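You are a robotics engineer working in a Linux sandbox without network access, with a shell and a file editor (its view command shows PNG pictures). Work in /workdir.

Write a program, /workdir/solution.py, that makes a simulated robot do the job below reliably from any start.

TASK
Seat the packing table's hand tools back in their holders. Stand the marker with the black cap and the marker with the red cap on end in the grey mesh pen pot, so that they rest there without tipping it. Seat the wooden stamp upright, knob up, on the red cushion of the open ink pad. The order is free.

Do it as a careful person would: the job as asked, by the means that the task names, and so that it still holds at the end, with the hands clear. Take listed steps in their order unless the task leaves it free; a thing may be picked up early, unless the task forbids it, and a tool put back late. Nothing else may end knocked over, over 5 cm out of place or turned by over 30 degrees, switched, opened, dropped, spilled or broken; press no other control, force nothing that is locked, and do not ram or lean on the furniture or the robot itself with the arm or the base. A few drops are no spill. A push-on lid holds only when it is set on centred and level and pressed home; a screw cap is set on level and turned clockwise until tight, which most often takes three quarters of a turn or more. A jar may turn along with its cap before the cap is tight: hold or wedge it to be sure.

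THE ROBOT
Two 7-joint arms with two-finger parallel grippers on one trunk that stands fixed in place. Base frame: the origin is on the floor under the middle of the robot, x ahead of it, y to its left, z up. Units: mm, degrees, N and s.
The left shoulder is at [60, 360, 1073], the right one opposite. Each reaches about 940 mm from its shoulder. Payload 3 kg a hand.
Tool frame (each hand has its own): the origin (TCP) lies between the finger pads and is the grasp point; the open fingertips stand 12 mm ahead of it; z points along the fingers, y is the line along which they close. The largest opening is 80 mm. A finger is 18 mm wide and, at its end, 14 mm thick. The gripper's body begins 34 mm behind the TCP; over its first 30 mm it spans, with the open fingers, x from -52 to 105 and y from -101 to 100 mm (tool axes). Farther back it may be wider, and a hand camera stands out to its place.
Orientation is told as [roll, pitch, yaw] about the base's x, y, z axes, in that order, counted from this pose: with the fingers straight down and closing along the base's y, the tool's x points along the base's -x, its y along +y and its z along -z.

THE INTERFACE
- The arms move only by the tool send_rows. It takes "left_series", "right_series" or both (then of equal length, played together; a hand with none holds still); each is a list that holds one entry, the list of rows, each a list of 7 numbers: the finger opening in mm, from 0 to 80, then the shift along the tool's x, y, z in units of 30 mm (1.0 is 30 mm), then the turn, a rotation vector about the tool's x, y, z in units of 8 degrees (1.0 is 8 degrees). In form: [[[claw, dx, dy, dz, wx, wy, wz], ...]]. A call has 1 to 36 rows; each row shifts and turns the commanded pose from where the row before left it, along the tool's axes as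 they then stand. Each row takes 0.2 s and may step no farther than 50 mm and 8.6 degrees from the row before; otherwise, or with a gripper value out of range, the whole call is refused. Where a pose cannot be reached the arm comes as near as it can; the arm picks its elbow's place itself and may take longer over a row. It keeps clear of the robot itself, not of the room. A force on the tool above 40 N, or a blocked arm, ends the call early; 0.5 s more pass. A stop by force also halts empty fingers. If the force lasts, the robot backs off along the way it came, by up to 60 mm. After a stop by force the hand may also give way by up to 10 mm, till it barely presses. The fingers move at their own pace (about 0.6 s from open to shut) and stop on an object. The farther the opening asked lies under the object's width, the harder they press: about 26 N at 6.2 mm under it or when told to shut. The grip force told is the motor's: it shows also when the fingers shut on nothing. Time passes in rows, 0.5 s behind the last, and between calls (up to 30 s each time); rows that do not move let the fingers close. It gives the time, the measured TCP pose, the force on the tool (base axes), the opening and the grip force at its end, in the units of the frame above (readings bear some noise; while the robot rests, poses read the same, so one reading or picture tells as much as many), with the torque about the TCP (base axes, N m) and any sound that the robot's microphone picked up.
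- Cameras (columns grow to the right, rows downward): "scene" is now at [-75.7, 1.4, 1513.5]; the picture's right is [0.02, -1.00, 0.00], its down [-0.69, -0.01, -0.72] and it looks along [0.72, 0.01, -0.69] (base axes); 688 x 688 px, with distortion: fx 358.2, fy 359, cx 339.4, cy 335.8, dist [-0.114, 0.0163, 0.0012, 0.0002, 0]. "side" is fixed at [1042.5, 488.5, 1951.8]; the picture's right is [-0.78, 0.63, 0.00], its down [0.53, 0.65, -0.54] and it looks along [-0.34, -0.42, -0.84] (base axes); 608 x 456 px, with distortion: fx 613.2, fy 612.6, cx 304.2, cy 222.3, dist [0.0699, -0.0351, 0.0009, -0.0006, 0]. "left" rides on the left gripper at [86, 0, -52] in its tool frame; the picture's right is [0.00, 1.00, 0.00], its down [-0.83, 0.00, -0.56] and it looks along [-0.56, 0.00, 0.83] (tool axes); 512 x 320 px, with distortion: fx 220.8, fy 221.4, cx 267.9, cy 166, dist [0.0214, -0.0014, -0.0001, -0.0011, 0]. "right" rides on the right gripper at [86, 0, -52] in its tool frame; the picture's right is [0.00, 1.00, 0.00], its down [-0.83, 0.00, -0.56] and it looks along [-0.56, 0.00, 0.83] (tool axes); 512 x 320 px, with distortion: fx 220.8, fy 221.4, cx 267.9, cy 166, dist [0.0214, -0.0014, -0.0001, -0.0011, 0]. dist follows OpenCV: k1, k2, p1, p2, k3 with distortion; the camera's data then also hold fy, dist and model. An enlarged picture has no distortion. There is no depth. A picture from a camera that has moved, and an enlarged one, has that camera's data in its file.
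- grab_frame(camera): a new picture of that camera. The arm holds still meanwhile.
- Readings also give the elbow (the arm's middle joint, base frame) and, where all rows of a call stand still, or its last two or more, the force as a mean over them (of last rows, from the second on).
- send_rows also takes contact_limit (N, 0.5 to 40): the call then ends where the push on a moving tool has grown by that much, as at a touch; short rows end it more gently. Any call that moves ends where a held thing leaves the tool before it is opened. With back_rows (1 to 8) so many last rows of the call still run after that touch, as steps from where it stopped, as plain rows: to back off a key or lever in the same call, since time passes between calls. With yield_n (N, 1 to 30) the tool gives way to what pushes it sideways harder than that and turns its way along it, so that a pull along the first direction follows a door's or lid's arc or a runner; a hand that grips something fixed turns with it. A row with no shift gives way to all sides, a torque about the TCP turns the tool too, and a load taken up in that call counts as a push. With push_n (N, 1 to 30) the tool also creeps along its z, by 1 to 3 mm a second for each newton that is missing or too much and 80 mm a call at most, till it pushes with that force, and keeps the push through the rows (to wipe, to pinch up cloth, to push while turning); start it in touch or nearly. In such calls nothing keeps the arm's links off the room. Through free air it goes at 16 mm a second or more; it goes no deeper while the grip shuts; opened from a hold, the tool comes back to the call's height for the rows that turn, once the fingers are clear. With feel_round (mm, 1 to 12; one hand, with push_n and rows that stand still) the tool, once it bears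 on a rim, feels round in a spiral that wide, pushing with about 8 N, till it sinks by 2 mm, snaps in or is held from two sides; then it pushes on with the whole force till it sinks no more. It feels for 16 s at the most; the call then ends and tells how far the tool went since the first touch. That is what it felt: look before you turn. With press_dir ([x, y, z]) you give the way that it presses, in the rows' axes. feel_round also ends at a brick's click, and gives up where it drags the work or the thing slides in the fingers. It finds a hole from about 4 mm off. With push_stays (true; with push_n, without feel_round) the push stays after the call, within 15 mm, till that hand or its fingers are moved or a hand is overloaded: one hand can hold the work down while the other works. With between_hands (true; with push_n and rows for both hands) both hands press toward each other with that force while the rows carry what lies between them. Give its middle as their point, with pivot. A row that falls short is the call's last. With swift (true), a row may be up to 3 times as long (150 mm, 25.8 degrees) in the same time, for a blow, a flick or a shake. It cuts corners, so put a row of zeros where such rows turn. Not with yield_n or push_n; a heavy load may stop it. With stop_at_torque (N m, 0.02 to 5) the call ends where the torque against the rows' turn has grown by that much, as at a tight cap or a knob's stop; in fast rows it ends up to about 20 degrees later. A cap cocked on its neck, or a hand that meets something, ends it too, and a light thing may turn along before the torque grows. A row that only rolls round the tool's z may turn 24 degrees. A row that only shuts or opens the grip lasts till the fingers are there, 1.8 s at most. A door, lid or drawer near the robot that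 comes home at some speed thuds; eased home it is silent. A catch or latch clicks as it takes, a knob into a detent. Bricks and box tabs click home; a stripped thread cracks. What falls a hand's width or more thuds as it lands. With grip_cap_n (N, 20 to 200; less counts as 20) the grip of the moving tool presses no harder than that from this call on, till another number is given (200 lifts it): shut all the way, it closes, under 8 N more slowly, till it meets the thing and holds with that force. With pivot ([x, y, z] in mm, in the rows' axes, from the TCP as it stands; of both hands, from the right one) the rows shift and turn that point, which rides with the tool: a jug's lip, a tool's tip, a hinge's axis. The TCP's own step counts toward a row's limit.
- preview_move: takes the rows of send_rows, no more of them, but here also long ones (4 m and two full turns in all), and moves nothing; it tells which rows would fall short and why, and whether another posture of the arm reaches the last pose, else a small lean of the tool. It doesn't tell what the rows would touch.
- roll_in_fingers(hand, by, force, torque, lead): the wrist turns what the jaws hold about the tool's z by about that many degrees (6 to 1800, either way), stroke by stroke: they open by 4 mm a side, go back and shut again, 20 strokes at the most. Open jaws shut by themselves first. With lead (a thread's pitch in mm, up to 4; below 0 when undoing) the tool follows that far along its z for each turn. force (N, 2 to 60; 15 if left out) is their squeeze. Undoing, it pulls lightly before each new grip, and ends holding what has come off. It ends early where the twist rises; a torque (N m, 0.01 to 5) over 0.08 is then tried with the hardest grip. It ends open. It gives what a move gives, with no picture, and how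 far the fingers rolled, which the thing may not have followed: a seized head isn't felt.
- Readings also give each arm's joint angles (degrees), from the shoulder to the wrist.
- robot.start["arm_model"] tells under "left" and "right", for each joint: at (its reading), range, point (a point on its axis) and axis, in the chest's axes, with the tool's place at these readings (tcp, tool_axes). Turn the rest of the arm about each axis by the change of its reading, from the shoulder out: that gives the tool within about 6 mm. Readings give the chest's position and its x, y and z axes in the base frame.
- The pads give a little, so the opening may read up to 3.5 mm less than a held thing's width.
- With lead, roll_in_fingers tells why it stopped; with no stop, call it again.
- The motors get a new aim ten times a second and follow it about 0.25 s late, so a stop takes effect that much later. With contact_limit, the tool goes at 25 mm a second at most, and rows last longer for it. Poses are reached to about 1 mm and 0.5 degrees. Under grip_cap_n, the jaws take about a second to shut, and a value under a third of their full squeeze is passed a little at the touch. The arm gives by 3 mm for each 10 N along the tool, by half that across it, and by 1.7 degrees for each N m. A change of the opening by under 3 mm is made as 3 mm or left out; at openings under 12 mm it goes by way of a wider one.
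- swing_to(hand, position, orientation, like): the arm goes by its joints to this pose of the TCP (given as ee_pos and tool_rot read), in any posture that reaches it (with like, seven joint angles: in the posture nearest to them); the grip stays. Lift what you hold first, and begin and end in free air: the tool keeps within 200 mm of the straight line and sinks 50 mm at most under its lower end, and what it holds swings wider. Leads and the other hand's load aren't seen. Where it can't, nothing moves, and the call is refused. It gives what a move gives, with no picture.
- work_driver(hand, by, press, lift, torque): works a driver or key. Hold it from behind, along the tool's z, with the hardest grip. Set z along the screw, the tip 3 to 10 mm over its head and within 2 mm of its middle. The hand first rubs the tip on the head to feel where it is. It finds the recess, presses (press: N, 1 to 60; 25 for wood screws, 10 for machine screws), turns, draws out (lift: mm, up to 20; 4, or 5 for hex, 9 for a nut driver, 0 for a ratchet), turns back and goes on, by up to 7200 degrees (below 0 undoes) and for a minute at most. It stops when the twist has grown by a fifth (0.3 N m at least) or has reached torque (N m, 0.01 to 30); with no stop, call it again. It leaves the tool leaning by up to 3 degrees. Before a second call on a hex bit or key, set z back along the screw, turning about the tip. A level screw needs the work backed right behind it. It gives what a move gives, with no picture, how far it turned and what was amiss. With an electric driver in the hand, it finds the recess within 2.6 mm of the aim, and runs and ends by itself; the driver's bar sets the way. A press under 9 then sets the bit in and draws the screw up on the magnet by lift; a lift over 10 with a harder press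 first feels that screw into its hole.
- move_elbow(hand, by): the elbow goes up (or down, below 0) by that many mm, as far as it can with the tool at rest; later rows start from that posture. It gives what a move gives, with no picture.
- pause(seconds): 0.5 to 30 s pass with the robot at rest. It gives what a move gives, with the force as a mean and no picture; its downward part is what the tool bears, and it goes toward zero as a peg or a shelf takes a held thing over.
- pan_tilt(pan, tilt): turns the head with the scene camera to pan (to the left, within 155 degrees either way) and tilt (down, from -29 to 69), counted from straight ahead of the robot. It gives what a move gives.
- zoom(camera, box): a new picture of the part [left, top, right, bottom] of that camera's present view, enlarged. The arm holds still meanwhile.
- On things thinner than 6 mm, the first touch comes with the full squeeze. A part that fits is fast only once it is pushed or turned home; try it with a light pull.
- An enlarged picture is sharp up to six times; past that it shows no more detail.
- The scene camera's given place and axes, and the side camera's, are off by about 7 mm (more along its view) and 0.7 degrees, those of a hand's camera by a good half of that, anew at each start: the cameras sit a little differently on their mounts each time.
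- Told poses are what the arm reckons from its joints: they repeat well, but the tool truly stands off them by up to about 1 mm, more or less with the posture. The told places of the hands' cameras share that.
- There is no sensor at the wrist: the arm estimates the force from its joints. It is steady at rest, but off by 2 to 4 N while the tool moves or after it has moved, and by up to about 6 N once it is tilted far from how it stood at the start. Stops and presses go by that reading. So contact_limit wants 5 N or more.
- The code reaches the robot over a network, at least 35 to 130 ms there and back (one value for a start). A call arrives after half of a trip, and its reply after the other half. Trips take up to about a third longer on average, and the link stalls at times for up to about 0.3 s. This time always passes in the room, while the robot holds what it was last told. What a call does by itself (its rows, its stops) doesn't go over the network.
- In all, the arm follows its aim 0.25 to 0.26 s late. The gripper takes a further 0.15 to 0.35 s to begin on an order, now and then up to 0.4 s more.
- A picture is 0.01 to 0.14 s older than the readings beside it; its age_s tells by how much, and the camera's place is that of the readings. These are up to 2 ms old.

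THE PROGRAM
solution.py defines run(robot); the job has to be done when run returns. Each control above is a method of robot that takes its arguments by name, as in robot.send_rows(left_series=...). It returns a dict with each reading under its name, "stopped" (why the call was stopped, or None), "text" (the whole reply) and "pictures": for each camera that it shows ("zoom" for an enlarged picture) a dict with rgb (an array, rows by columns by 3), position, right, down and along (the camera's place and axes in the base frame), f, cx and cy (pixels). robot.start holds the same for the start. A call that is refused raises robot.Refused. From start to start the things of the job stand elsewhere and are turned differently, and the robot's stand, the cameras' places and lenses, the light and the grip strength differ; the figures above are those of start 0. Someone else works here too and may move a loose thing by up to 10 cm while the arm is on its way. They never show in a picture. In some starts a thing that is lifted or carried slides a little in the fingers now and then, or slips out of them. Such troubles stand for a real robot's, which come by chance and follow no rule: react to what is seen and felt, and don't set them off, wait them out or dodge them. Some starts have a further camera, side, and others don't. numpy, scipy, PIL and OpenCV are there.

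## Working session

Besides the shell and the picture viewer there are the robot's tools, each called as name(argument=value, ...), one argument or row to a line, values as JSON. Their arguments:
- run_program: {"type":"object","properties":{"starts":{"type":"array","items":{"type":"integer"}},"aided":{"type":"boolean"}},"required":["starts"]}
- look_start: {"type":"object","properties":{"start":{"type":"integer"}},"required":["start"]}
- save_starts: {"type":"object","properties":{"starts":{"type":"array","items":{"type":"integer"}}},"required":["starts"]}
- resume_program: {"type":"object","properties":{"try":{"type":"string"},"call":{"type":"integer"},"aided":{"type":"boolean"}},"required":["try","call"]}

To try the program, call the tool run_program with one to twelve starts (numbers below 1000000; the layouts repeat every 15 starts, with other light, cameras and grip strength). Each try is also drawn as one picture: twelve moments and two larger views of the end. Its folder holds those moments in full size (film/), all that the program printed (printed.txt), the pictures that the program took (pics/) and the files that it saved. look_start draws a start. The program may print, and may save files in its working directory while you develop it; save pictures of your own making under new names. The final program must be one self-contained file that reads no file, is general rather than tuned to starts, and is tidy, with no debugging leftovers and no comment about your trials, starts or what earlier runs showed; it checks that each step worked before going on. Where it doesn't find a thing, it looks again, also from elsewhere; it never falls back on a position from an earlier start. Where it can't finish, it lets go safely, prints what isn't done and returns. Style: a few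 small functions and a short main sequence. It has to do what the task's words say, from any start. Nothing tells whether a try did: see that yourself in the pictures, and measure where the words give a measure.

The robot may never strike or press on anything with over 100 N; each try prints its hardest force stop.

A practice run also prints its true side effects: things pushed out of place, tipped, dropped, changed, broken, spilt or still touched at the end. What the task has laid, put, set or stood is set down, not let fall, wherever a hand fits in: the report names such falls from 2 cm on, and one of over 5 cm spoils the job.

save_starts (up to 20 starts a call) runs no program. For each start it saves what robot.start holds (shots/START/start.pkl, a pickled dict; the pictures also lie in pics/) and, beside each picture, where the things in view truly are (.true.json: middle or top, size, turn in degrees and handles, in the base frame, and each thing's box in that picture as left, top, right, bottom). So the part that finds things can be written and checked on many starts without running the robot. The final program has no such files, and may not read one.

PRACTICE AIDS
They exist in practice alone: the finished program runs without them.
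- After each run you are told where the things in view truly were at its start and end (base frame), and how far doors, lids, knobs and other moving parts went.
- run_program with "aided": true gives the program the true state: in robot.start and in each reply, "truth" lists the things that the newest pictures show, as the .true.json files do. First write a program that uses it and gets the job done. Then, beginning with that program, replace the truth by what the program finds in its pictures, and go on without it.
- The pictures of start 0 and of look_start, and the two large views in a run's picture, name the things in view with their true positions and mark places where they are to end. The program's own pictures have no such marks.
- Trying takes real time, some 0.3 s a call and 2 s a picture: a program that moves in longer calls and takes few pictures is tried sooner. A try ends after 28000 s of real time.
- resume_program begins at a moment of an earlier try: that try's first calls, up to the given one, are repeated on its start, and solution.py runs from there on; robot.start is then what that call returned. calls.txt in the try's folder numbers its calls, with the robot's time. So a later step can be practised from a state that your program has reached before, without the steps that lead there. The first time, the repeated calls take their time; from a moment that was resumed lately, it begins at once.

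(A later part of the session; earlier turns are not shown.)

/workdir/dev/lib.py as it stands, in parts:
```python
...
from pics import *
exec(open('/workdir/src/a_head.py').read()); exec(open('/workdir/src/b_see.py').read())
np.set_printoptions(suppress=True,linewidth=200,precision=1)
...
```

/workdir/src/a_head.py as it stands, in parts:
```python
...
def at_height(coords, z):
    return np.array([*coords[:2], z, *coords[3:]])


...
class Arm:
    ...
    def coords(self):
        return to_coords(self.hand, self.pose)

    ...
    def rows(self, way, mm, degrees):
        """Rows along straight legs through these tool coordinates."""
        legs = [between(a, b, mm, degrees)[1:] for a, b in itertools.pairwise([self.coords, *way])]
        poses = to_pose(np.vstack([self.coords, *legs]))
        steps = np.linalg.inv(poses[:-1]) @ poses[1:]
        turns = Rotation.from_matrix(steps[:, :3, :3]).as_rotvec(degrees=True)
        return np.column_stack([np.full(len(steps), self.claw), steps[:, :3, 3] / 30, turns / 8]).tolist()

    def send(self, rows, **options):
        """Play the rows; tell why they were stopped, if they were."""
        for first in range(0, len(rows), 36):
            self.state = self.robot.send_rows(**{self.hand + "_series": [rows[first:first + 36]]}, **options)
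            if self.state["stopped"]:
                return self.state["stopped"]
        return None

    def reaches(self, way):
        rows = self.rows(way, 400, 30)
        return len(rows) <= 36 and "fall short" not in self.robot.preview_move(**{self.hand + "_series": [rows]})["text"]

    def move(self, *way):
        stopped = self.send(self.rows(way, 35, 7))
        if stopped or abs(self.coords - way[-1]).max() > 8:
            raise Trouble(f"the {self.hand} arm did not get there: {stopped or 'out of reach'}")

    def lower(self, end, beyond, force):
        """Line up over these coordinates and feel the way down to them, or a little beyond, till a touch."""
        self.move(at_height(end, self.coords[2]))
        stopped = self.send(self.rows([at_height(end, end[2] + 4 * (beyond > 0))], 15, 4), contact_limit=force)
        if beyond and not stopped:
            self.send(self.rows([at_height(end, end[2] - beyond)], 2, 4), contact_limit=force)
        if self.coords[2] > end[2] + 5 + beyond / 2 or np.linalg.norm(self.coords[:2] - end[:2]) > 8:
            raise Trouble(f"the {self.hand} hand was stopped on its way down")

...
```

run_program(
  starts=[14,15,16,18,19,20,21],
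  aided=true,
)

```text
start 14: the program ran to its end; ended at 322 s after 204 calls; force stops 0; side effects: none; picture: runs/012_start14/film.png
truly, at the start (base frame, mm): marker pen middle [792.0, 67.0, 769.0], turned 18.0 degrees; pen pot top [855.0, -144.0, 764.0], turned 174.0 degrees; marker pen middle [745.0, -325.0, 769.0], turned 28.0 degrees; inspection stamp middle [715.0, -445.0, 798.0], turned -76.0 degrees; ink pad top [747.0, 260.0, 774.0], turned 5.0 degrees; ink pad middle [744.0, 296.0, 768.0], turned 5.0 degrees; pen pot middle [855.0, -144.0, 809.0], turned 174.0 degrees
truly, at the end (base frame, mm): marker pen middle [869.0, -144.0, 831.0], turned 26.0 degrees; pen pot top [855.0, -144.0, 764.0], turned 174.0 degrees; marker pen middle [838.0, -145.0, 831.0], turned 120.0 degrees; inspection stamp middle [744.0, 258.0, 812.0], turned -175.0 degrees; ink pad top [748.0, 260.0, 774.0], turned 5.0 degrees
truly, parts that move: top drawer slides from 0 (shut) to 315 (open) mm: 0 at the start, 0 to 0 on the way, 0 at the end
STEP stamp right relay [ 714. -444.  825.   -0.  -15.   -1.] [745. -40. 825.  -4. -14. -15.]
STEP stamp left final [742. -40. 825. -10. -11. -44.] [ 744.  258.  839.  -12.   10. -130.]
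STEP red marker right relay [ 701. -347.  773.    0.   -0.   27.] [ 703. -175.  773.    0.   -0.  -30.]
Looking again: the red marker has been moved
STEP black marker right final [744.  53. 776.  14. -43. 198.] [ 867. -147.  880.   22.  -39.   30.]
STEP red marker right relay [ 689. -417.  773.    0.   -0.   18.] [720. -40. 773.   0.  -0.   0.]
STEP red marker right final [695. -40. 776.  -1. -45. 180.] [ 834. -144.  880.   -0.  -45.    0.]
Done: both markers stand in the pot and the stamp sits on the pad.

start 15: the program ran to its end; ended at 224 s after 151 calls; force stops 0; side effects: none; picture: runs/012_start15/film.png
truly, at the start (base frame, mm): marker pen middle [626.0, -64.0, 769.0], turned 105.0 degrees; pen pot top [730.0, 57.0, 764.0], turned -12.0 degrees; marker pen middle [737.0, -243.0, 769.0], turned -15.0 degrees; inspection stamp middle [783.0, -481.0, 798.0], turned -147.0 degrees; ink pad top [674.0, 253.0, 774.0], turned -92.0 degrees; pen pot middle [730.0, 57.0, 809.0], turned -12.0 degrees; ink pad middle [710.0, 252.0, 768.0], turned -92.0 degrees; blue and white tea cup middle [966.0, 142.0, 794.0], turned 51.0 degrees; blue and white tea cup middle [958.0, 48.0, 794.0], turned -52.0 degrees
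truly, at the end (base frame, mm): marker pen middle [742.0, 61.0, 831.0], turned -33.0 degrees; pen pot top [730.0, 57.0, 764.0], turned -12.0 degrees; marker pen middle [711.0, 54.0, 831.0], turned 173.0 degrees; inspection stamp middle [674.0, 252.0, 812.0], turned -92.0 degrees; ink pad top [674.0, 253.0, 774.0], turned -92.0 degrees
truly, parts that move: top drawer slides from 0 (shut) to 315 (open) mm: 0 at the start, 0 to 0 on the way, 0 at the end; check scale tare button slides from 0 (shut) to 2 (open) mm: -0 at the start, -0 to -0 on the way, -0 at the end; second drawer slides from 0 (shut) to 315 (open) mm: 0 at the start, 0 to 0 on the way, 0 at the end
STEP stamp right final [ 773. -475.  825.   -7.  -29.  -13.] [672. 254. 839.  20. -22.  42.]
STEP black marker right final [ 635. -109.  776.   43.   12.  -75.] [741.  62. 880. -23. -39. -30.]
STEP red marker right final [ 686. -226.  776.  -11.  -44.  165.] [707.  58. 880.  -0. -45.   0.]
Looking again: the red marker has been moved
STEP red marker right final [ 675. -150.  776.   -9.  -44.  168.] [708.  58. 880.  -0. -45.   0.]
Done: both markers stand in the pot and the stamp sits on the pad.

start 16: the program ran to its end; ended at 279 s after 183 calls; force stops 0; side effects: none; picture: runs/012_start16/film.png
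truly, at the start (base frame, mm): marker pen middle [754.0, 178.0, 769.0], turned -169.0 degrees; pen pot top [853.0, 55.0, 764.0], turned -2.0 degrees; marker pen middle [718.0, -151.0, 769.0], turned 153.0 degrees; inspection stamp middle [838.0, -307.0, 798.0], turned -95.0 degrees; ink pad top [694.0, 279.0, 774.0], turned -81.0 degrees; ink pad middle [730.0, 285.0, 768.0], turned -81.0 degrees; pen pot middle [853.0, 55.0, 809.0], turned -2.0 degrees; blue and white tea cup middle [1016.0, 192.0, 794.0], turned 51.0 degrees
truly, at the end (base frame, mm): marker pen middle [871.0, 55.0, 831.0], turned -26.0 degrees; pen pot top [853.0, 55.0, 764.0], turned -2.0 degrees; marker pen middle [840.0, 56.0, 831.0], turned 2.0 degrees; inspection stamp middle [692.0, 278.0, 812.0], turned -81.0 degrees; ink pad top [694.0, 279.0, 774.0], turned -81.0 degrees
truly, parts that move: top drawer slides from 0 (shut) to 315 (open) mm: 0 at the start, 0 to 0 on the way, 0 at the end; check scale tare button slides from 0 (shut) to 2 (open) mm: -0 at the start, -0 to -0 on the way, -0 at the end; second drawer slides from 0 (shut) to 315 (open) mm: 0 at the start, 0 to 0 on the way, 0 at the end
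STEP black marker left final [ 708.  168.  776.    8.  -44. -170.] [866.  59. 880. -23. -39. -30.]
STEP stamp right final [ 842. -308.  825.   19.  -41.   25.] [694. 278. 839.  29. -35.  40.]
Setting the stamp down anew: there is no place for the stamp as it is held
Setting the stamp down anew: there is no place for the stamp as it is held
Setting the stamp down anew: there is no place for the stamp as it is held
STEP stamp left final [706. 160. 824.  -0.  -0. -45.] [695. 277. 839.   0.  -0. -36.]
STEP red marker left final [ 676. -129.  776.  -21.  -40. -207.] [833.  55. 880.  -0. -45.   0.]
Done: both markers stand in the pot and the stamp sits on the pad.

start 18: the program ran to its end; ended at 221 s after 146 calls; force stops 0; side effects: none; picture: runs/012_start18/film.png
truly, at the start (base frame, mm): marker pen middle [654.0, 78.0, 769.0], turned 18.0 degrees; pen pot top [667.0, -18.0, 764.0], turned 82.0 degrees; marker pen middle [615.0, -293.0, 769.0], turned -98.0 degrees; inspection stamp middle [802.0, -442.0, 798.0], turned 165.0 degrees; ink pad top [675.0, 225.0, 774.0], turned -38.0 degrees; pen pot middle [667.0, -18.0, 809.0], turned 82.0 degrees; ink pad middle [697.0, 254.0, 768.0], turned -38.0 degrees; blue and white tea cup middle [958.0, 48.0, 794.0], turned -52.0 degrees; blue and white tea cup middle [966.0, 142.0, 794.0], turned 51.0 degrees
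truly, at the end (base frame, mm): marker pen middle [687.0, -25.0, 831.0], turned 98.0 degrees; pen pot top [667.0, -18.0, 764.0], turned 82.0 degrees; marker pen middle [653.0, -11.0, 831.0], turned -41.0 degrees; inspection stamp middle [669.0, 224.0, 812.0], turned 142.0 degrees; ink pad top [675.0, 225.0, 774.0], turned -38.0 degrees
truly, parts that move: top drawer slides from 0 (shut) to 315 (open) mm: 0 at the start, 0 to 0 on the way, 0 at the end; check scale tare button slides from 0 (shut) to 2 (open) mm: -0 at the start, -0 to -0 on the way, -0 at the end; second drawer slides from 0 (shut) to 315 (open) mm: 0 at the start, 0 to 0 on the way, 0 at the end
STEP black marker right final [608.  62. 776.  -9. -44. 168.] [689. -26. 880.  39.  22. 120.]
STEP stamp right final [ 803. -445.  825.   23.  -39.   31.] [673. 224. 839.   5. -45.   7.]
STEP red marker right final [ 611. -344.  776.   45.   -5.  -97.] [651.  -7. 880. -32. -32. -45.]
Done: both markers stand in the pot and the stamp sits on the pad.

start 19: the program ran to its end; ended at 199 s after 130 calls; force stops 0; side effects: none; picture: runs/012_start19/film.png
truly, at the start (base frame, mm): marker pen middle [587.0, 105.0, 769.0], turned -109.0 degrees; pen pot top [746.0, -188.0, 764.0], turned 160.0 degrees; marker pen middle [602.0, -156.0, 769.0], turned 2.0 degrees; inspection stamp middle [573.0, -353.0, 798.0], turned -71.0 degrees; ink pad top [707.0, 267.0, 774.0], turned 85.0 degrees; pen pot middle [746.0, -188.0, 809.0], turned 160.0 degrees; ink pad middle [671.0, 270.0, 768.0], turned 85.0 degrees; shipping box middle [925.0, -330.0, 825.0], turned -90.0 degrees; blue and white tea cup middle [908.0, 48.0, 794.0], turned -52.0 degrees; blue and white tea cup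 middle [916.0, 143.0, 794.0], turned 51.0 degrees
truly, at the end (base frame, mm): marker pen middle [728.0, -191.0, 831.0], turned 5.0 degrees; pen pot top [746.0, -188.0, 764.0], turned 160.0 degrees; marker pen middle [759.0, -179.0, 831.0], turned -48.0 degrees; inspection stamp middle [704.0, 264.0, 812.0], turned -98.0 degrees; ink pad top [707.0, 266.0, 774.0], turned 85.0 degrees
truly, parts that move: top drawer slides from 0 (shut) to 315 (open) mm: 0 at the start, 0 to 0 on the way, 0 at the end
STEP stamp left final [ 571. -355.  825.  -25.  -17.  -56.] [704. 267. 839. -30.  -5. -80.]
STEP red marker left final [ 551. -158.  776.    2.  -45. -178.] [ 755. -177.  880.  -32.  -32.  -45.]
STEP black marker left final [ 569.   59.  776.   42.  -15. -110.] [ 723. -189.  880.   -0.  -45.   -0.]
Done: both markers stand in the pot and the stamp sits on the pad.

start 20: the program ran to its end; ended at 383 s after 252 calls; force stops 0; side effects: none; picture: runs/012_start20/film.png
truly, at the start (base frame, mm): marker pen middle [726.0, 147.0, 769.0], turned 171.0 degrees; pen pot top [665.0, -289.0, 764.0], turned 96.0 degrees; marker pen middle [691.0, -389.0, 769.0], turned 176.0 degrees; inspection stamp middle [595.0, -446.0, 798.0], turned 17.0 degrees; ink pad top [619.0, 246.0, 774.0], turned -25.0 degrees; pen pot middle [665.0, -289.0, 809.0], turned 96.0 degrees; ink pad middle [634.0, 279.0, 768.0], turned -25.0 degrees
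truly, at the end (base frame, mm): marker pen middle [652.0, -284.0, 831.0], turned -80.0 degrees; pen pot top [665.0, -289.0, 764.0], turned 96.0 degrees; marker pen middle [686.0, -293.0, 831.0], turned 139.0 degrees; inspection stamp middle [618.0, 246.0, 812.0], turned -25.0 degrees; ink pad top [619.0, 246.0, 774.0], turned -25.0 degrees; pen pot middle [665.0, -289.0, 809.0], turned 96.0 degrees
truly, parts that move: top drawer slides from 0 (shut) to 315 (open) mm: 0 at the start, 0 to 0 on the way, 0 at the end; second drawer slides from 0 (shut) to 315 (open) mm: 0 at the start, 0 to 0 on the way, 0 at the end
STEP black marker right final [679. 153. 776.  -7. -44. 171.] [ 690. -296.  880.   32.   32.  135.]
Looking again: the black marker slipped out
STEP black marker right final [671. 131. 776.  -3. -45. 176.] [ 690. -296.  880.   32.   32.  135.]
Looking again: the black marker slipped out
STEP stamp right final [ 596. -449.  825.   28.    9.  108.] [617. 245. 839.  27. -12.  66.]
Looking again: the stamp slipped out
STEP stamp right final [ 533. -467.  776.  -28.  -36.  142.] [617. 245. 839.  41. -18.  66.]
Looking again: the stamp slipped out
STEP stamp left final [712. -19. 825. -13.  -7. -63.] [618. 245. 839. -14.  -5. -71.]
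STEP red marker right relay [ 742. -397.  773.    0.    0.   -4.] [733. -40. 773.   0.   0.   0.]
STEP red marker right final [636. -41. 776.  -1. -45. 180.] [ 690. -296.  880.   32.   32.  135.]
STEP black marker right final [661.  70. 776.   0. -45. 180.] [ 649. -280.  880.  -23.  -39.  -30.]
Done: both markers stand in the pot and the stamp sits on the pad.

start 21: the program ran to its end; ended at 278 s after 173 calls; force stops 0; side effects: none; picture: runs/012_start21/film.png
truly, at the start (base frame, mm): marker pen middle [744.0, 25.0, 769.0], turned 41.0 degrees; pen pot top [782.0, -235.0, 764.0], turned 20.0 degrees; marker pen middle [690.0, -83.0, 769.0], turned 23.0 degrees; inspection stamp middle [765.0, -525.0, 798.0], turned -159.0 degrees; ink pad top [654.0, 219.0, 774.0], turned -128.0 degrees; ink pad middle [682.0, 197.0, 768.0], turned -128.0 degrees; pen pot middle [782.0, -235.0, 809.0], turned 20.0 degrees
truly, at the end (base frame, mm): marker pen middle [765.0, -225.0, 831.0], turned -20.0 degrees; pen pot top [782.0, -235.0, 764.0], turned 20.0 degrees; marker pen middle [795.0, -238.0, 831.0], turned 130.0 degrees; inspection stamp middle [651.0, 218.0, 812.0], turned -129.0 degrees; ink pad top [654.0, 219.0, 774.0], turned -128.0 degrees
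truly, parts that move: top drawer slides from 0 (shut) to 315 (open) mm: 0 at the start, 0 to 0 on the way, 0 at the end; check scale tare button slides from 0 (shut) to 2 (open) mm: -0 at the start, -0 to -0 on the way, -0 at the end
STEP stamp right final [ 758. -524.  825.   11.  -28.   22.] [652. 219. 839.  23. -19.  51.]
STEP red marker left final [ 643. -101.  776.   13.  -33. -158.] [ 762. -223.  880.  -39.  -39.  -45.]
Looking again: the red marker has been moved
STEP red marker right relay [ 626. -176.  773.    0.   -0.   17.] [612. -95. 773.   0.  -0. -30.]
STEP red marker right final [609. -95. 776. -23. -39. 150.] [ 792. -241.  880.   32.  -32.   45.]
STEP black marker right final [706.  -6. 776.  26. -30. 220.] [ 760. -226.  880.  -13.  -48.  -15.]
Done: both markers stand in the pot and the stamp sits on the pad.
```

```bash
cd /workdir && cut -c1-210 runs/012_start20/log.txt | grep -v "fit #" | sed -n 1,140p
```

```text
   send_rows left 1  t 2.0 [483.1, 44.0, 1040.3] [0.0, 0.0, 0.0] w 80.0 [ 28.  -1.   9. 125.   0.  56.  36.]  
   send_rows left 1  t 2.7 [483.1, 44.0, 1040.3] [0.0, 0.0, 0.0] w 80.0 [ 28.  -1.   9. 125.   0.  56.  36.]  
   swing_to left 0  t 5.9 [429.4, 470.4, 1129.7] [0.0, -12.0, -40.0] w 80.0 [-13. -35.  -7. 145.   7.  64. -62.]  
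   send_rows right 1  t 7.3 [447.5, -335.3, 1070.4] [0.0, 0.0, 0.0] w 80.0 [  1. -28.   2. 147.   1.  61.   3.]  
   send_rows right 1  t 8.0 [447.5, -335.3, 1070.4] [0.0, 0.0, 0.0] w 80.0 [  1. -28.   2. 147.   1.  61.   3.]  
   swing_to right 0  t 10.3 [429.9, -470.0, 1130.3] [0.1, -12.1, 40.0] w 80.0 [-13. -35.  -7. 145.   7.  64. -62.]  
SURVEY {'carton': ([832.0, -344.0, 760.0], 0), 'pad': ([615.0, 238.0, 760.0], 0), 'pot': ([677.0, -298.0, 809.0], 0), 'stamp': ([606.0, -459.0, 798.0], 0), 'red marker': ([703.0, -402.0, 769.0], 90), 'black mar
   send_rows left 8  t 27.1 [465.8, 237.3, 1030.4] [0.1, -0.1, 0.2] w 80.0 [-11. -21.  28. 145.  11.  54.   8.]  
   send_rows left 4  t 29.0 [576.1, 138.4, 1029.5] [0.0, 0.1, 0.0] w 80.0 [-11.   6.  35. 119.  -4.  56.  26.]  
   send_rows left 1  t 30.3 [576.9, 138.9, 1029.9] [-0.1, -0.1, 0.0] w 80.0 [-11.   6.  34. 119.  -4.  56.  26.]  
   send_rows left 1  t 31.1 [576.9, 138.9, 1029.9] [-0.1, -0.1, 0.0] w 80.0 [-11.   6.  34. 119.  -4.  56.  26.]  
   swing_to left 0  t 33.9 [429.4, 470.0, 1129.6] [-0.2, -11.9, -40.1] w 80.0 [-13. -35.  -7. 145.   7.  64. -62.]  
   send_rows right 8  t 36.3 [527.2, -297.9, 1029.4] [0.0, 0.1, -0.2] w 80.0 [-13. -11.  20. 136.   4.  54.   4.]  
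   send_rows right 5  t 38.6 [456.1, -459.3, 1030.7] [0.1, -0.3, 0.3] w 80.0 [-20. -22.   6. 148.   3.  54. -16.]  
   send_rows right 3  t 40.9 [554.1, -402.2, 1029.2] [-0.3, 0.3, 0.0] w 80.0 [-17.  -6.  12. 132.   1.  54.  -6.]  
   send_rows right 1  t 42.2 [554.0, -402.0, 1029.9] [-0.2, 0.2, 0.0] w 80.0 [-17.  -6.  12. 132.   1.  54.  -6.]  
   send_rows right 1  t 42.9 [554.0, -402.0, 1029.8] [-0.2, 0.2, 0.0] w 80.0 [-17.  -6.  12. 132.   1.  54.  -6.]  
   swing_to right 0  t 45.0 [430.0, -469.5, 1129.6] [-0.1, -12.3, 40.1] w 80.0 [-13. -35.  -7. 145.   7.  64. -62.]  
SURVEY {'carton': ([822.0, -335.0, 760.0], 0), 'pad': ([618.0, 245.0, 760.0], 0), 'pot': ([669.0, -291.0, 809.0], 0), 'stamp': ([596.0, -448.0, 798.0], 0), 'red marker': ([693.0, -393.0, 769.0], 90), 'black mar
PRINT STEP black marker right final [679. 153. 776.  -7. -44. 171.] [ 690. -296.  880.   32.   32.  135.]
   send_rows right 30  t 59.0 [629.3, 161.1, 867.3] [-0.2, 44.8, 170.2] w 37.8 [ 28.  51.  26.  84. -84.  52. -70.]  
   send_rows right 2  t 60.8 [676.9, 154.1, 866.3] [0.5, 44.7, 171.5] w 37.8 [ 27.  56.  26.  76. -83.  50. -77.]  
   send_rows right 4 8 t 63.4 [676.2, 155.6, 815.8] [-0.3, 45.4, 171.3] w 37.8 [ 29.  61.  23.  73. -86.  48. -73.]  
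   send_rows right 1  t 64.9 [676.5, 155.7, 816.5] [0.3, 44.9, 171.7] w 37.8 [ 29.  61.  23.  72. -85.  48. -74.]  
   send_rows right 3 8 t 67.1 [676.8, 156.1, 775.6] [-0.3, 44.8, 170.7] w 37.8 [ 30.  66.  21.  69. -87.  47. -72.]  
   send_rows right 1  t 68.2 [676.8, 156.1, 775.5] [-0.3, 44.8, 170.7] w 19.5 [ 30.  66.  21.  69. -87.  47. -72.]  
   send_rows right 26  t 69.6 [676.8, 110.3, 824.2] [-6.2, 36.2, 165.1] w 0.0 [ 19.  55.  27.  82. -81.  42. -74.] stopped in row 4 (right hand): the held thing left the tool; the commanded pose is now the 
   send_rows right 1  t 70.3 [676.9, 110.2, 824.1] [-6.1, 36.1, 165.1] w 0.0 [ 19.  55.  27.  82. -80.  42. -74.]  
PRINT Looking again: the black marker slipped out
   send_rows right 6  t 72.1 [675.8, 110.2, 1029.9] [-6.1, 36.1, 165.1] w 0.0 [ 14.  37.  35.  86. -63.  51. -91.]  
   send_rows right 1  t 73.4 [676.0, 110.4, 1029.7] [-6.1, 36.1, 165.1] w 80.0 [ 13.  38.  37.  85. -65.  52. -90.]  
   swing_to right 0  t 76.2 [430.0, -470.5, 1130.4] [-0.2, -12.1, 40.1] w 80.0 [-14. -35.  -6. 145.   7.  64. -62.]  
SURVEY {'carton': ([820.0, -334.0, 760.0], 0), 'pad': ([618.0, 245.0, 760.0], 0), 'pot': ([669.0, -291.0, 809.0], 0), 'stamp': ([596.0, -448.0, 798.0], 0), 'red marker': ([693.0, -393.0, 769.0], 90), 'black mar
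PRINT STEP black marker right final [671. 131. 776.  -3. -45. 176.] [ 690. -296.  880.   32.   32.  135.]
   send_rows right 30  t 90.9 [620.0, 134.6, 867.4] [0.0, 45.0, 176.1] w 38.2 [ 26.  45.  24.  93. -88.  44. -69.]  
   send_rows right 2  t 92.7 [670.2, 135.2, 868.0] [0.1, 44.8, 175.6] w 38.2 [ 24.  51.  25.  83. -86.  44. -76.]  
   send_rows right 4 8 t 95.3 [668.2, 134.5, 815.9] [0.0, 45.0, 175.6] w 38.2 [ 26.  56.  22.  81. -90.  43. -72.]  
   send_rows right 1  t 96.9 [669.5, 134.9, 815.5] [0.1, 45.0, 176.2] w 38.2 [ 26.  56.  22.  80. -90.  42. -72.]  
   send_rows right 3 8 t 99.1 [668.5, 135.2, 775.4] [0.0, 44.9, 176.2] w 38.2 [ 28.  61.  20.  77. -92.  41. -69.]  
   send_rows right 1  t 100.4 [668.5, 135.3, 775.8] [0.0, 44.9, 176.1] w 17.2 [ 28.  61.  20.  77. -92.  41. -69.]  
   send_rows right 27  t 102.5 [673.4, 34.0, 841.5] [-12.3, 24.6, 163.9] w 0.0 [  4.  48.  32.  97. -71.  29. -84.] stopped in row 8 (right hand): the held thing left the tool; the commanded pose is now the 
   send_rows right 1  t 103.2 [673.4, 34.1, 841.5] [-12.2, 24.7, 163.9] w 0.0 [  4.  48.  32.  97. -71.  29. -84.]  
PRINT Looking again: the black marker slipped out
   send_rows right 6  t 105.0 [673.0, 33.4, 1029.7] [-12.1, 24.6, 164.0] w 0.0 [  -5.   31.   45.   99.  -50.   41. -102.]  
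   send_rows right 1  t 106.4 [673.1, 33.3, 1029.9] [-12.2, 24.7, 164.0] w 80.0 [  -5.   31.   45.   99.  -50.   41. -102.]  
   swing_to right 0  t 109.0 [429.6, -470.5, 1130.0] [0.1, -12.2, 40.0] w 80.0 [-14. -35.  -7. 145.   7.  64. -62.]  
SURVEY {'carton': ([822.0, -335.0, 760.0], 0), 'pad': ([617.0, 245.0, 760.0], 0), 'pot': ([669.0, -291.0, 809.0], 0), 'stamp': ([595.0, -448.0, 798.0], 0), 'red marker': ([693.0, -393.0, 769.0], 90), 'black mar
PRINT STEP stamp right final [ 596. -449.  825.   28.    9.  108.] [617. 245. 839.  27. -12.  66.]
   send_rows right 18  t 123.8 [617.9, -515.5, 919.3] [0.0, -29.8, 108.4] w 51.9 [ -10.   28.  -14.  103.   29.   74. -146.]  
   send_rows right 3  t 126.2 [594.8, -443.9, 918.5] [0.1, -29.8, 108.1] w 51.9 [  -5.   20.  -12.  114.   30.   68. -142.]  
   send_rows right 4 8 t 128.8 [595.7, -444.1, 864.9] [-0.1, -30.4, 108.3] w 51.9 [  -4.   26.  -12.  114.   34.   63. -147.]  
   send_rows right 1  t 130.7 [595.8, -444.4, 865.4] [0.1, -29.9, 108.2] w 51.9 [  -4.   26.  -12.  114.   34.   63. -146.]  
   send_rows right 3 8 t 133.0 [595.7, -445.4, 825.1] [0.2, -29.9, 108.2] w 51.9 [  -5.   31.  -11.  114.   35.   60. -149.]  
   send_rows right 1  t 134.6 [595.7, -445.4, 825.1] [0.1, -29.9, 108.2] w 28.1 [  -5.   31.  -11.  114.   35.   60. -149.]  
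   send_rows right 31  t 137.2 [631.3, -250.7, 941.7] [0.2, -28.3, 97.0] w 0.0 [   8.   17.   -4.  117.   37.   54. -117.] stopped in row 11 (right hand): the held thing left the tool; the commanded pose is now
   send_rows right 1  t 137.9 [631.4, -250.6, 941.7] [0.1, -28.4, 97.1] w 0.0 [   7.   17.   -3.  117.   37.   54. -118.]  
PRINT Looking again: the stamp slipped out
   send_rows right 3  t 139.1 [632.0, -250.5, 1029.8] [0.1, -28.3, 97.0] w 0.0 [   7.   10.   -4.  114.   33.   63. -111.]  
   send_rows right 1  t 140.4 [631.8, -250.3, 1030.1] [0.1, -28.4, 97.1] w 80.0 [   7.   10.   -4.  114.   33.   63. -111.]  
   swing_to right 0  t 142.6 [429.5, -470.4, 1130.0] [0.1, -12.0, 40.0] w 80.0 [-13. -35.  -7. 145.   7.  64. -62.]  
SURVEY {'carton': ([822.0, -335.0, 760.0], 0), 'pad': ([618.0, 245.0, 760.0], 0), 'pot': ([669.0, -291.0, 809.0], 0), 'stamp': ([554.0, -483.0, 775.0], 89), 'red marker': ([693.0, -393.0, 769.0], 90), 'black ma
PRINT STEP stamp right final [ 533. -467.  776.  -28.  -36.  142.] [617. 245. 839.  41. -18.  66.]
   send_rows right 27  t 159.1 [475.1, -421.7, 872.9] [-0.1, 46.1, 142.3] w 51.9 [ -55.    0.   48.  156. -126.   28.  -28.]  
   send_rows right 2  t 161.9 [530.8, -462.4, 872.2] [0.3, 44.8, 143.0] w 51.9 [ -56.   11.   43.  145. -127.   28.  -38.]  
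   send_rows right 4 8 t 164.5 [531.2, -460.7, 821.4] [-0.4, 44.7, 142.6] w 51.9 [ -56.   22.   43.  144. -134.   37.  -35.]  
   send_rows right 1  t 167.2 [533.7, -463.1, 821.5] [0.1, 46.5, 143.4] w 51.9 [ -56.   23.   43.  144. -136.   39.  -34.]  
   send_rows right 4 8 t 169.6 [532.8, -464.4, 775.2] [0.1, 46.7, 142.9] w 51.9 [ -54.   32.   40.  142. -140.   46.  -33.]  
   send_rows right 1  t 171.2 [532.8, -464.1, 775.2] [0.0, 46.7, 142.7] w 28.5 [ -54.   32.   40.  142. -140.   46.  -32.]  
   send_rows right 32  t 176.4 [686.6, 34.6, 868.2] [-24.0, -20.1, 93.2] w 0.0 [-16.  60.  55.  96. -80.  29. -12.] stopped in row 24 (right hand): the held thing left the tool; the commanded pose is now th 
   send_rows right 1  t 177.2 [686.5, 34.7, 868.2] [-24.0, -20.1, 93.2] w 0.0 [-16.  60.  55.  96. -80.  29. -12.]  
PRINT Looking again: the stamp slipped out
   send_rows right 5  t 178.7 [686.5, 34.0, 1030.5] [-23.9, -20.1, 93.2] w 0.0 [-25.  50.  70.  98. -65.  41. -22.]  
   send_rows right 1  t 180.3 [686.5, 34.2, 1030.4] [-23.9, -20.1, 93.2] w 79.6 [-25.  50.  70.  98. -65.  41. -22.]  
   swing_to right 0  t 183.4 [430.1, -469.8, 1129.8] [-0.1, -11.9, 40.1] w 79.6 [-13. -35.  -6. 145.   7.  64. -62.]  
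SURVEY {'carton': ([821.0, -333.0, 760.0], 0), 'pad': ([618.0, 245.0, 760.0], 0), 'pot': ([669.0, -291.0, 809.0], 0), 'stamp': ([712.0, -20.0, 798.0], 0), 'red marker': ([693.0, -393.0, 769.0], 90), 'black mark
PRINT STEP stamp left final [712. -19. 825. -13.  -7. -63.] [618. 245. 839. -14.  -5. -71.]
   send_rows left 19  t 201.5 [696.6, 13.2, 932.4] [0.0, -14.8, -62.5] w 51.9 [ 14.  35.  15.  95.   0.  39. -37.]  
   send_rows left 1  t 203.5 [710.6, -18.2, 932.1] [-0.1, -14.7, -62.4] w 51.9 [ 17.  40.  14.  87.  -1.  43. -34.]  
   send_rows left 5 8 t 206.7 [711.7, -18.6, 864.9] [0.1, -15.2, -62.5] w 51.9 [ 18.  46.  14.  87.  -2.  36. -35.]  
   send_rows left 1  t 208.5 [711.6, -18.6, 865.0] [0.1, -15.2, -62.5] w 51.9 [ 18.  46.  14.  87.  -2.  36. -35.]  
   send_rows left 3 8 t 210.7 [711.7, -18.3, 825.9] [0.0, -15.2, -63.0] w 51.9 [ 18.  50.  14.  86.  -2.  33. -36.]  
   send_rows left 1  t 212.3 [711.6, -18.1, 825.4] [0.0, -15.2, -63.0] w 28.5 [ 18.  50.  14.  86.  -2.  33. -36.]  
   send_rows left 13  t 215.5 [617.5, 243.9, 857.4] [-0.4, -15.1, -69.9] w 28.1 [-16.  23.  26. 128.   9.  24. -71.]  
   send_rows left 2  t 217.6 [617.5, 247.0, 856.8] [-2.0, -13.7, -69.9] w 28.1 [-16.  23.  25. 127.   8.  27. -70.]  
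   send_rows left 1  t 219.3 [618.4, 246.0, 856.8] [-2.1, -13.7, -69.9] w 28.1 [-15.  24.  25. 127.   8.  28. -70.]  
   send_rows left 2 6 t 220.5 [617.2, 245.9, 842.0] [-2.3, -14.2, -69.9] w 28.1 [-15.  26.  25. 127.   8.  26. -70.]  
   send_rows left 10 6 t 222.2 [617.4, 246.4, 836.6] [-2.3, -14.2, -69.9] w 28.1 [-15.  26.  24. 127.   7.  25. -70.] stopped in row 5 (left hand): the force on the tool changed by as much as was asked; the c 
   send_rows left 1  t 223.3 [617.4, 246.4, 836.5] [-2.3, -14.1, -69.9] w 52.3 [-15.  26.  24. 127.   7.  25. -70.]  
   send_rows left 6  t 225.1 [617.0, 245.7, 1029.7] [-2.3, -14.1, -69.8] w 52.3 [-19.   4.  28. 122.  15.  51. -70.]  
   send_rows left 1  t 226.2 [616.6, 245.2, 1030.6] [-2.3, -14.2, -69.9] w 80.0 [-19.   4.  28. 122.  15.  51. -70.]  
   swing_to left 0  t 228.1 [429.8, 470.0, 1129.6] [-0.1, -12.0, -39.9] w 80.0 [-13. -35.  -7. 145.   7.  64. -62.]  
SURVEY {'carton': ([822.0, -335.0, 760.0], 0), 'pad': ([618.0, 245.0, 760.0], 0), 'pot': ([669.0, -291.0, 809.0], 0), 'stamp': ([618.0, 245.0, 811.0], 0), 'red marker': ([693.0, -393.0, 769.0], 90), 'black mark
PRINT STEP red marker right relay [ 742. -397.  773.    0.    0.   -4.] [733. -40. 773.   0.   0.   0.]
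   send_rows right 13  t 239.5 [693.1, -393.6, 909.1] [-0.1, 0.2, -3.7] w 37.4 [ -8.  26.   5. 108.  -3.  46.   3.]  
   send_rows right 2  t 241.3 [740.3, -394.4, 908.8] [-0.1, 0.2, -4.2] w 37.4 [-7. 34.  5. 95. -4. 52.  3.]  
   send_rows right 7 8 t 245.7 [741.0, -394.9, 812.6] [-0.1, -0.3, -4.2] w 37.4 [-6. 43.  4. 95. -4. 42.  4.]  
   send_rows right 1  t 247.2 [740.2, -393.8, 813.1] [0.4, 0.1, -3.7] w 37.4 [-7. 43.  4. 95. -4. 42.  3.]  
   send_rows right 3 8 t 249.4 [740.5, -393.3, 773.3] [-0.2, 0.0, -3.8] w 37.4 [-6. 47.  4. 94. -5. 39.  4.]  
   send_rows right 1  t 250.6 [740.5, -393.3, 773.2] [-0.2, 0.0, -3.8] w 15.6 [-6. 47.  4. 94. -5. 39.  4.]  
   send_rows right 18  t 254.8 [734.3, -40.0, 798.7] [-0.4, -0.2, -0.4] w 15.6 [ 20.  56.   8.  73. -10.  52.  30.]  
   send_rows right 1  t 255.6 [733.9, -38.7, 799.3] [0.1, 0.1, 0.1] w 15.6 [19. 56.  9. 73. -9. 52. 30.]  
   send_rows right 2 6 t 257.0 [733.0, -40.5, 777.1] [-0.5, 0.1, 0.1] w 15.6 [ 20.  58.   8.  72. -10.  50.  30.]  
   send_rows right 10 6 t 258.5 [733.7, -40.5, 773.2] [-0.5, 0.1, 0.1] w 15.6 [ 20.  59.   8.  72. -10.  50.  30.] stopped in row 5 (right hand): the force on the tool changed by as much as was asked; the  
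   send_rows right 1  t 259.7 [733.6, -40.5, 773.1] [-0.5, 0.1, 0.1] w 37.4 [ 20.  59.   8.  72. -10.  50.  30.]  
   send_rows right 8  t 261.9 [731.8, -42.5, 1030.6] [-0.3, -0.1, 0.1] w 37.4 [19. 40. 10. 67. -7. 74. 28.]  
   send_rows right 1  t 263.5 [731.8, -42.1, 1029.8] [-0.3, -0.1, 0.1] w 80.0 [19. 40. 10. 67. -7. 74. 28.]  
   swing_to right 0  t 266.4 [429.4, -469.8, 1130.0] [0.1, -12.2, 39.9] w 80.0 [-13. -35.  -7. 145.   7.  64. -62.]  
SURVEY {'carton': ([823.0, -337.0, 760.0], 0), 'pad': ([618.0, 245.0, 760.0], 0), 'pot': ([669.0, -291.0, 809.0], 0), 'stamp': ([618.0, 245.0, 811.0], 0), 'red marker': ([685.0, -41.0, 769.0], 90), 'black marke
PRINT STEP red marker right final [636. -41. 776.  -1. -45. 180.] [ 690. -296.  880.   32.   32.  135.]
   send_rows right 31  t 280.7 [585.6, -39.8, 866.4] [0.7, 44.9, 179.9] w 37.8 [   3.   28.   30.  123. -109.   34.  -55.]  
   send_rows right 2  t 282.6 [633.4, -39.2, 865.2] [0.5, 44.9, -179.3] w 37.8 [   1.   34.   30.  115. -109.   32.  -61.]  
   send_rows right 4 8 t 285.1 [633.1, -37.5, 816.9] [0.4, 45.1, -179.9] w 37.8 [   3.   40.   29.  112. -115.   35.  -56.]  
   send_rows right 1  t 286.7 [633.7, -39.1, 816.9] [0.4, 45.1, -179.4] w 37.8 [   3.   40.   28.  112. -116.   34.  -56.]  
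   send_rows right 3 8 t 288.9 [633.6, -38.8, 775.7] [0.3, 45.0, -180.0] w 37.8 [   5.   45.   27.  110. -120.   36.  -52.]  
   send_rows right 1  t 290.1 [633.6, -38.8, 775.7] [0.3, 45.0, -180.0] w 19.1 [   5.   45.   27.  110. -120.   36.  -52.]  
   send_rows right 27  t 296.1 [691.2, -294.8, 988.3] [-0.1, -45.1, 135.5] w 19.1 [ -38.   58.   59.   70.   -9.   99. -120.]  
   send_rows right 6  t 298.5 [691.9, -297.9, 987.0] [-0.1, -45.0, 135.5] w 19.1 [ -38.   58.   58.   69.   -9.   99. -120.]  
   send_rows right 1  t 300.6 [690.8, -297.9, 987.1] [-0.1, -44.9, 135.1] w 19.1 [ -39.   58.   59.   70.   -9.   99. -120.]  
   send_rows right 7 6 t 305.3 [690.5, -297.8, 885.1] [-0.1, -45.0, 135.1] w 19.1 [ -38.   65.   55.   73.  -14.   91. -123.]  
   send_rows right 10 6 t 306.7 [690.6, -298.0, 882.0] [-0.1, -45.0, 135.0] w 19.1 [ -38.   65.   55.   73.  -14.   90. -123.] stopped in row 5 (right hand): the force on the tool changed by as much as was aske
   send_rows right 1  t 307.9 [690.1, -297.5, 881.9] [0.2, -45.2, 135.2] w 38.2 [ -38.   66.   55.   73.  -14.   91. -123.]  
   send_rows right 5  t 309.5 [690.4, -297.8, 1029.8] [0.2, -45.1, 135.1] w 38.2 [ -38.   56.   60.   67.   -8.  103. -118.]  
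   send_rows right 1  t 310.8 [690.2, -297.6, 1029.8] [0.2, -45.1, 135.1] w 79.6 [ -38.   56.   60.   67.   -8.  103. -118.]  
   swing_to right 0  t 314.2 [429.5, -470.2, 1129.8] [0.3, -12.1, 39.7] w 79.6 [-13. -35.  -7. 145.   7.  64. -62.]  
SURVEY {'carton': ([822.0, -335.0, 760.0], 0), 'pad': ([618.0, 245.0, 760.0], 0), 'pot': ([668.0, -291.0, 809.0], 0), 'stamp': ([618.0, 245.0, 811.0], 0), 'red marker': ([686.0, -295.0, 833.0], 0), 'black marke
PRINT STEP black marker right final [661.  70. 776.   0. -45. 180.] [ 649. -280.  880.  -23.  -39.  -30.]
   send_rows right 31  t 328.4 [609.4, 69.7, 866.0] [0.0, 45.2, -179.8] w 38.2 [ 18.  38.  24. 106. -97.  37. -64.]  
   send_rows right 2  t 330.1 [660.3, 74.4, 865.4] [0.4, 44.9, -179.8] w 38.2 [ 18.  44.  24.  96. -94.  36. -71.]  
   send_rows right 4 8 t 332.6 [658.9, 74.0, 816.5] [0.2, 45.0, -179.8] w 38.2 [  18.   49.   23.   94. -100.   37.  -66.]  
   send_rows right 1  t 334.3 [659.9, 74.9, 815.4] [-0.4, 45.0, 178.7] w 38.2 [ 19.  50.  23.  93. -99.  37. -66.]  
   send_rows right 3 8 t 336.4 [660.3, 74.6, 776.1] [0.2, 45.0, 179.1] w 38.2 [  20.   54.   21.   90. -102.   37.  -63.]  
   send_rows right 1  t 337.9 [660.3, 74.5, 776.0] [0.3, 45.0, 179.2] w 17.2 [  20.   54.   21.   90. -102.   37.  -63.]  
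   send_rows right 36  t 345.9 [623.5, -189.5, 979.0] [-35.0, -28.7, 32.7] w 17.2 [ -4.   8.  23. 130. -80.  31.  63.]  
   send_rows right 12  t 348.8 [649.3, -280.1, 1031.4] [0.0, -45.1, -29.3] w 17.2 [ -8.   2.  18. 130. -72.  28.  99.]  
   send_rows right 8  t 351.8 [645.1, -278.7, 1032.0] [-1.4, -45.3, -29.2] w 17.2 [ -7.   2.  18. 131. -72.  30.  99.]  
   send_rows right 1  t 353.8 [646.0, -278.9, 1031.7] [-1.4, -45.3, -29.2] w 17.2 [ -7.   2.  18. 130. -72.  30.  99.]  
   send_rows right 10 6 t 360.3 [646.4, -278.9, 885.0] [-2.1, -45.7, -28.1] w 17.2 [ -52.   42.   67.  129. -113.   59.  119.]  
   send_rows right 10 6 t 361.8 [645.7, -279.2, 881.0] [-1.8, -45.8, -28.3] w 17.2 [ -52.   44.   67.  129. -114.   60.  119.] stopped in row 5 (right hand): the force on the tool changed by as much as was aske
   send_rows right 1  t 362.9 [645.7, -279.2, 881.0] [-1.8, -45.8, -28.3] w 37.8 [ -52.   44.   67.  129. -114.   60.  119.]  
   send_rows right 5  t 364.5 [645.6, -279.6, 1029.9] [-1.8, -45.7, -28.3] w 37.8 [-72.  32.  91. 130. -94.  57. 103.]  
```

View /workdir/runs/012_start20/film.png

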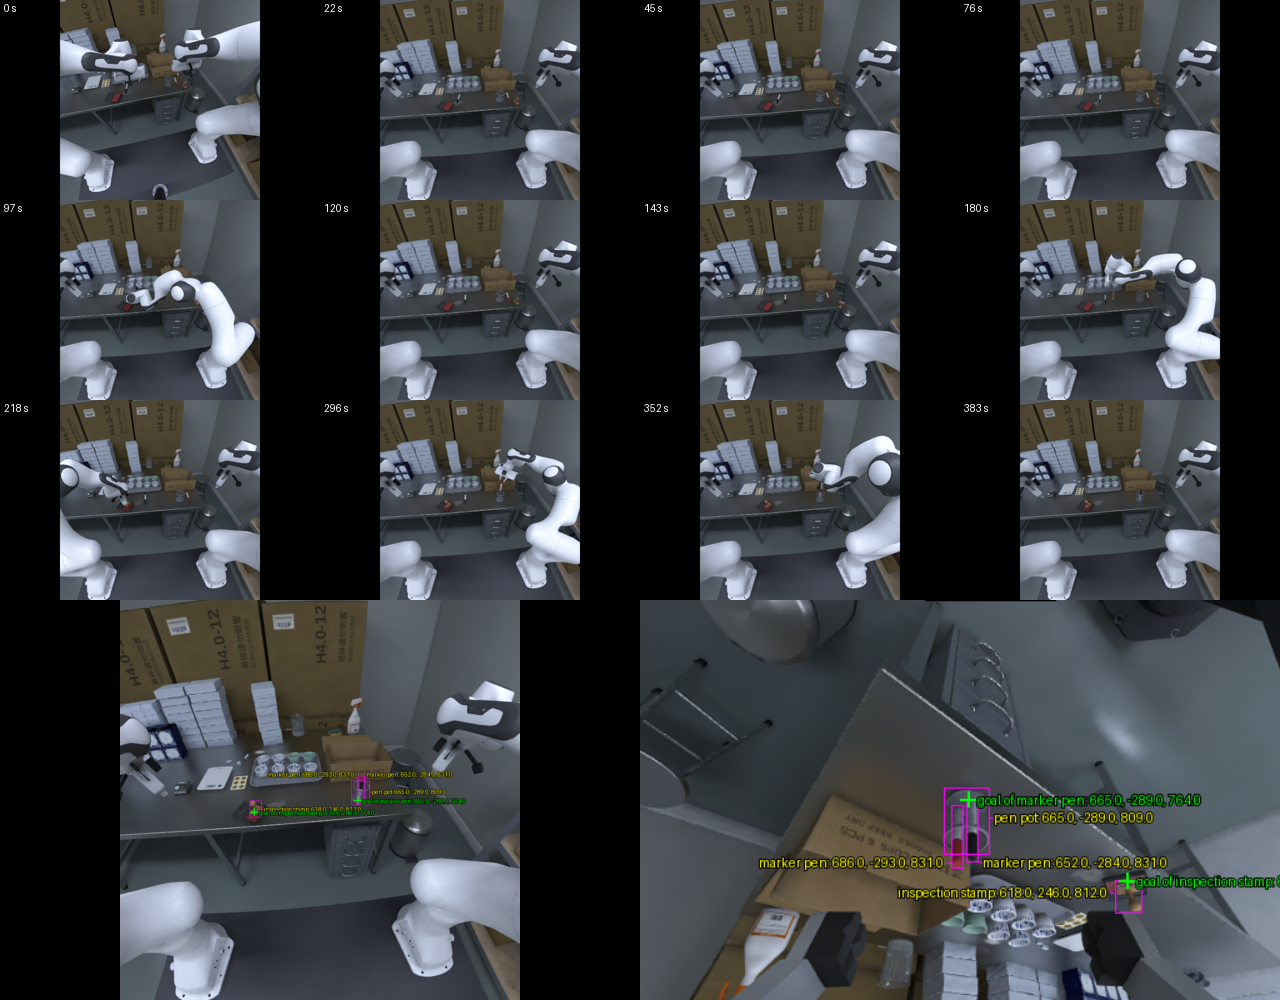

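```bash
cd /workdir && python - <<'E'
p='src/a_head.py'
s=open(p).read()
old=s[s.index("    def reaches(self, way):"):s.index("    def move(self, *way):")]
new='''    def reaches(self, way):
        try:
            return "fall short" not in self.robot.preview_move(**{self.hand + "_series": [self.rows(way, 400, 30)]})["text"]
        except self.robot.Refused:
            return False

'''
s=s.replace(old,new)
old=s[s.index("    def lower(self, end"):s.index("        if self.coords[2] > end[2] + 5")]
new='''    def lower(self, end, beyond, force):
        """Line up over these coordinates and feel the way down to them, or slowly a little beyond, till a touch."""
        self.move(at_height(end, self.coords[2]))
        for height, mm in ((4, 15), (-beyond, 2)) if beyond else ((0, 15),):
            if self.send(self.rows([at_height(end, end[2] + height)], mm, 4), contact_limit=force):
                break
'''
s=s.replace(old,new)
open(p,'w').write(s)
E
sed -n '/def reaches/,/def grip/p' src/a_head.py; cd dev; python stats.py '012*' | tail -60
```

```text
    def reaches(self, way):
        try:
            return "fall short" not in self.robot.preview_move(**{self.hand + "_series": [self.rows(way, 400, 30)]})["text"]
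        except self.robot.Refused:
            return False

    def move(self, *way):
        stopped = self.send(self.rows(way, 35, 7))
        if stopped or abs(self.coords - way[-1]).max() > 8:
            raise Trouble(f"the {self.hand} arm did not get there: {stopped or 'out of reach'}")

    def lower(self, end, beyond, force):
        """Line up over these coordinates and feel the way down to them, or slowly a little beyond, till a touch."""
        self.move(at_height(end, self.coords[2]))
        for height, mm in ((4, 15), (-beyond, 2)) if beyond else ((0, 15),):
            if self.send(self.rows([at_height(end, end[2] + height)], mm, 4), contact_limit=force):
                break
        if self.coords[2] > end[2] + 5 + beyond / 2 or np.linalg.norm(self.coords[:2] - end[:2]) > 8:
            raise Trouble(f"the {self.hand} hand was stopped on its way down")

    def grip(self, claw):
black marker hand               n= 25 score min 0.65 med 0.70 err med 2.0 max 5.8 | low: [] | false: []
black marker hand HELD          n=  7 score min 0.64 med 0.70 err med 3.2 max 4.1 | low: [] | false: []
black marker hand zoom          n=  3 score min 0.66 med 0.73 err med 6.0 max 7.3 | low: [] | false: []
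black marker head               n=  1 score min 0.35 med 0.35 err med 6.9 max 6.9 | low: ['start14 #87'] | false: [(0.4, 'start16 #85'), (0.33, 'start15 #66')]
black marker head precal        n=  7 score min 0.63 med 0.71 err med 13.6 max 16.3 | low: [] | false: []
black marker head zoom          n= 40 score min 0.28 med 0.69 err med 2.2 max 12.8 | low: ['start14 #94', 'start15 #72', 'start15 #73'] | false: [(0.35, 'start14 #93'), (0.27, 'start16 #92'), (0.23, 'start16 #91')]
black marker head zoom precal   n=  7 score min 0.66 med 0.68 err med 14.0 max 18.0 | low: [] | false: []
carton       head precal        n=  7 score min 0.38 med 0.48  | low: [] | false: []
carton       head zoom          n= 40 score min 0.32 med 0.47  | low: ['start19 #18', 'start19 #31', 'start19 #44', 'start19 #57'] | false: []
carton       head zoom precal   n=  7 score min 0.31 med 0.45  | low: ['start19 #4'] | false: []
fingers      hand HELD          n= 14 score min 0.90 med 0.95  | low: [] | false: []
pad          hand               n=  7 score min 0.80 med 0.83 err med 1.4 max 4.5 | low: [] | false: []
pad          head precal        n=  7 score min 0.82 med 0.84 err med 12.2 max 17.7 | low: [] | false: []
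pad          head zoom          n= 45 score min 0.54 med 0.74 err med 2.0 max 3.6 | low: [] | false: [(0.2, 'start15 #28'), (0.16, 'start18 #58')]
pad          head zoom precal   n=  7 score min 0.61 med 0.80 err med 14.2 max 16.5 | low: [] | false: []
pot          hand               n=  7 score min 0.55 med 0.66 err med 3.0 max 5.8 | low: [] | false: []
pot          head               n=  1 score min 0.53 med 0.53  | low: [] | false: []
pot          head precal        n=  7 score min 0.59 med 0.70 err med 14.4 max 14.4 | low: [] | false: []
pot          head zoom          n= 55 score min 0.38 med 0.59 err med 3.6 max 5.0 | low: [] | false: []
pot          head zoom precal   n=  7 score min 0.52 med 0.59 err med 15.0 max 15.0 | low: [] | false: []
red marker   hand               n= 33 score min 0.43 med 0.75 err med 1.4 max 4.1 | low: [] | false: []
red marker   hand HELD          n=  7 score min 0.61 med 0.65 err med 2.2 max 3.3 | low: [] | false: []
red marker   hand zoom          n=  1 score min 0.68 med 0.68 err med 3.7 max 3.7 | low: [] | false: [(0.33, 'start20 #117'), (0.32, 'start20 #115'), (0.11, 'start20 #116')]
red marker   head               n=  1 score min 0.46 med 0.46 err med 7.7 max 7.7 | low: [] | false: [(0.48, 'start21 #76')]
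red marker   head precal        n=  7 score min 0.70 med 0.72 err med 13.6 max 19.1 | low: [] | false: []
red marker   head zoom          n= 40 score min 0.31 med 0.77 err med 2.2 max 8.7 | low: ['start20 #112', 'start20 #113'] | false: [(0.49, 'start21 #82'), (0.4, 'start21 #81')]
red marker   head zoom precal   n=  7 score min 0.73 med 0.75 err med 13.5 max 20.0 | low: [] | false: []
stamp        hand               n= 31 score min 0.32 med 0.49 err med 2.2 max 6.4 | low: ['start16 #55', 'start18 #55'] | false: []
stamp        hand HELD          n= 10 score min 0.44 med 0.52 err med 2.6 max 4.6 | low: [] | false: []
stamp        hand zoom          n=  4 score min 0.50 med 0.51 err med 3.4 max 4.0 | low: [] | false: [(0.45, 'start16 #25'), (0.4, 'start16 #46'), (0.35, 'start18 #46')]
stamp        head               n=  5 score min 0.47 med 0.49 err med 1.0 max 2.2 | low: [] | false: []
stamp        head precal        n=  9 score min 0.46 med 0.54 err med 13.2 max 27.2 | low: [] | false: []
stamp        head zoom          n= 44 score min 0.43 med 0.56 err med 2.2 max 10.8 | low: [] | false: [(0.13, 'start20 #61')]
stamp        head zoom precal   n=  9 score min 0.42 med 0.53 err med 13.0 max 29.4 | low: [] | false: []
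```

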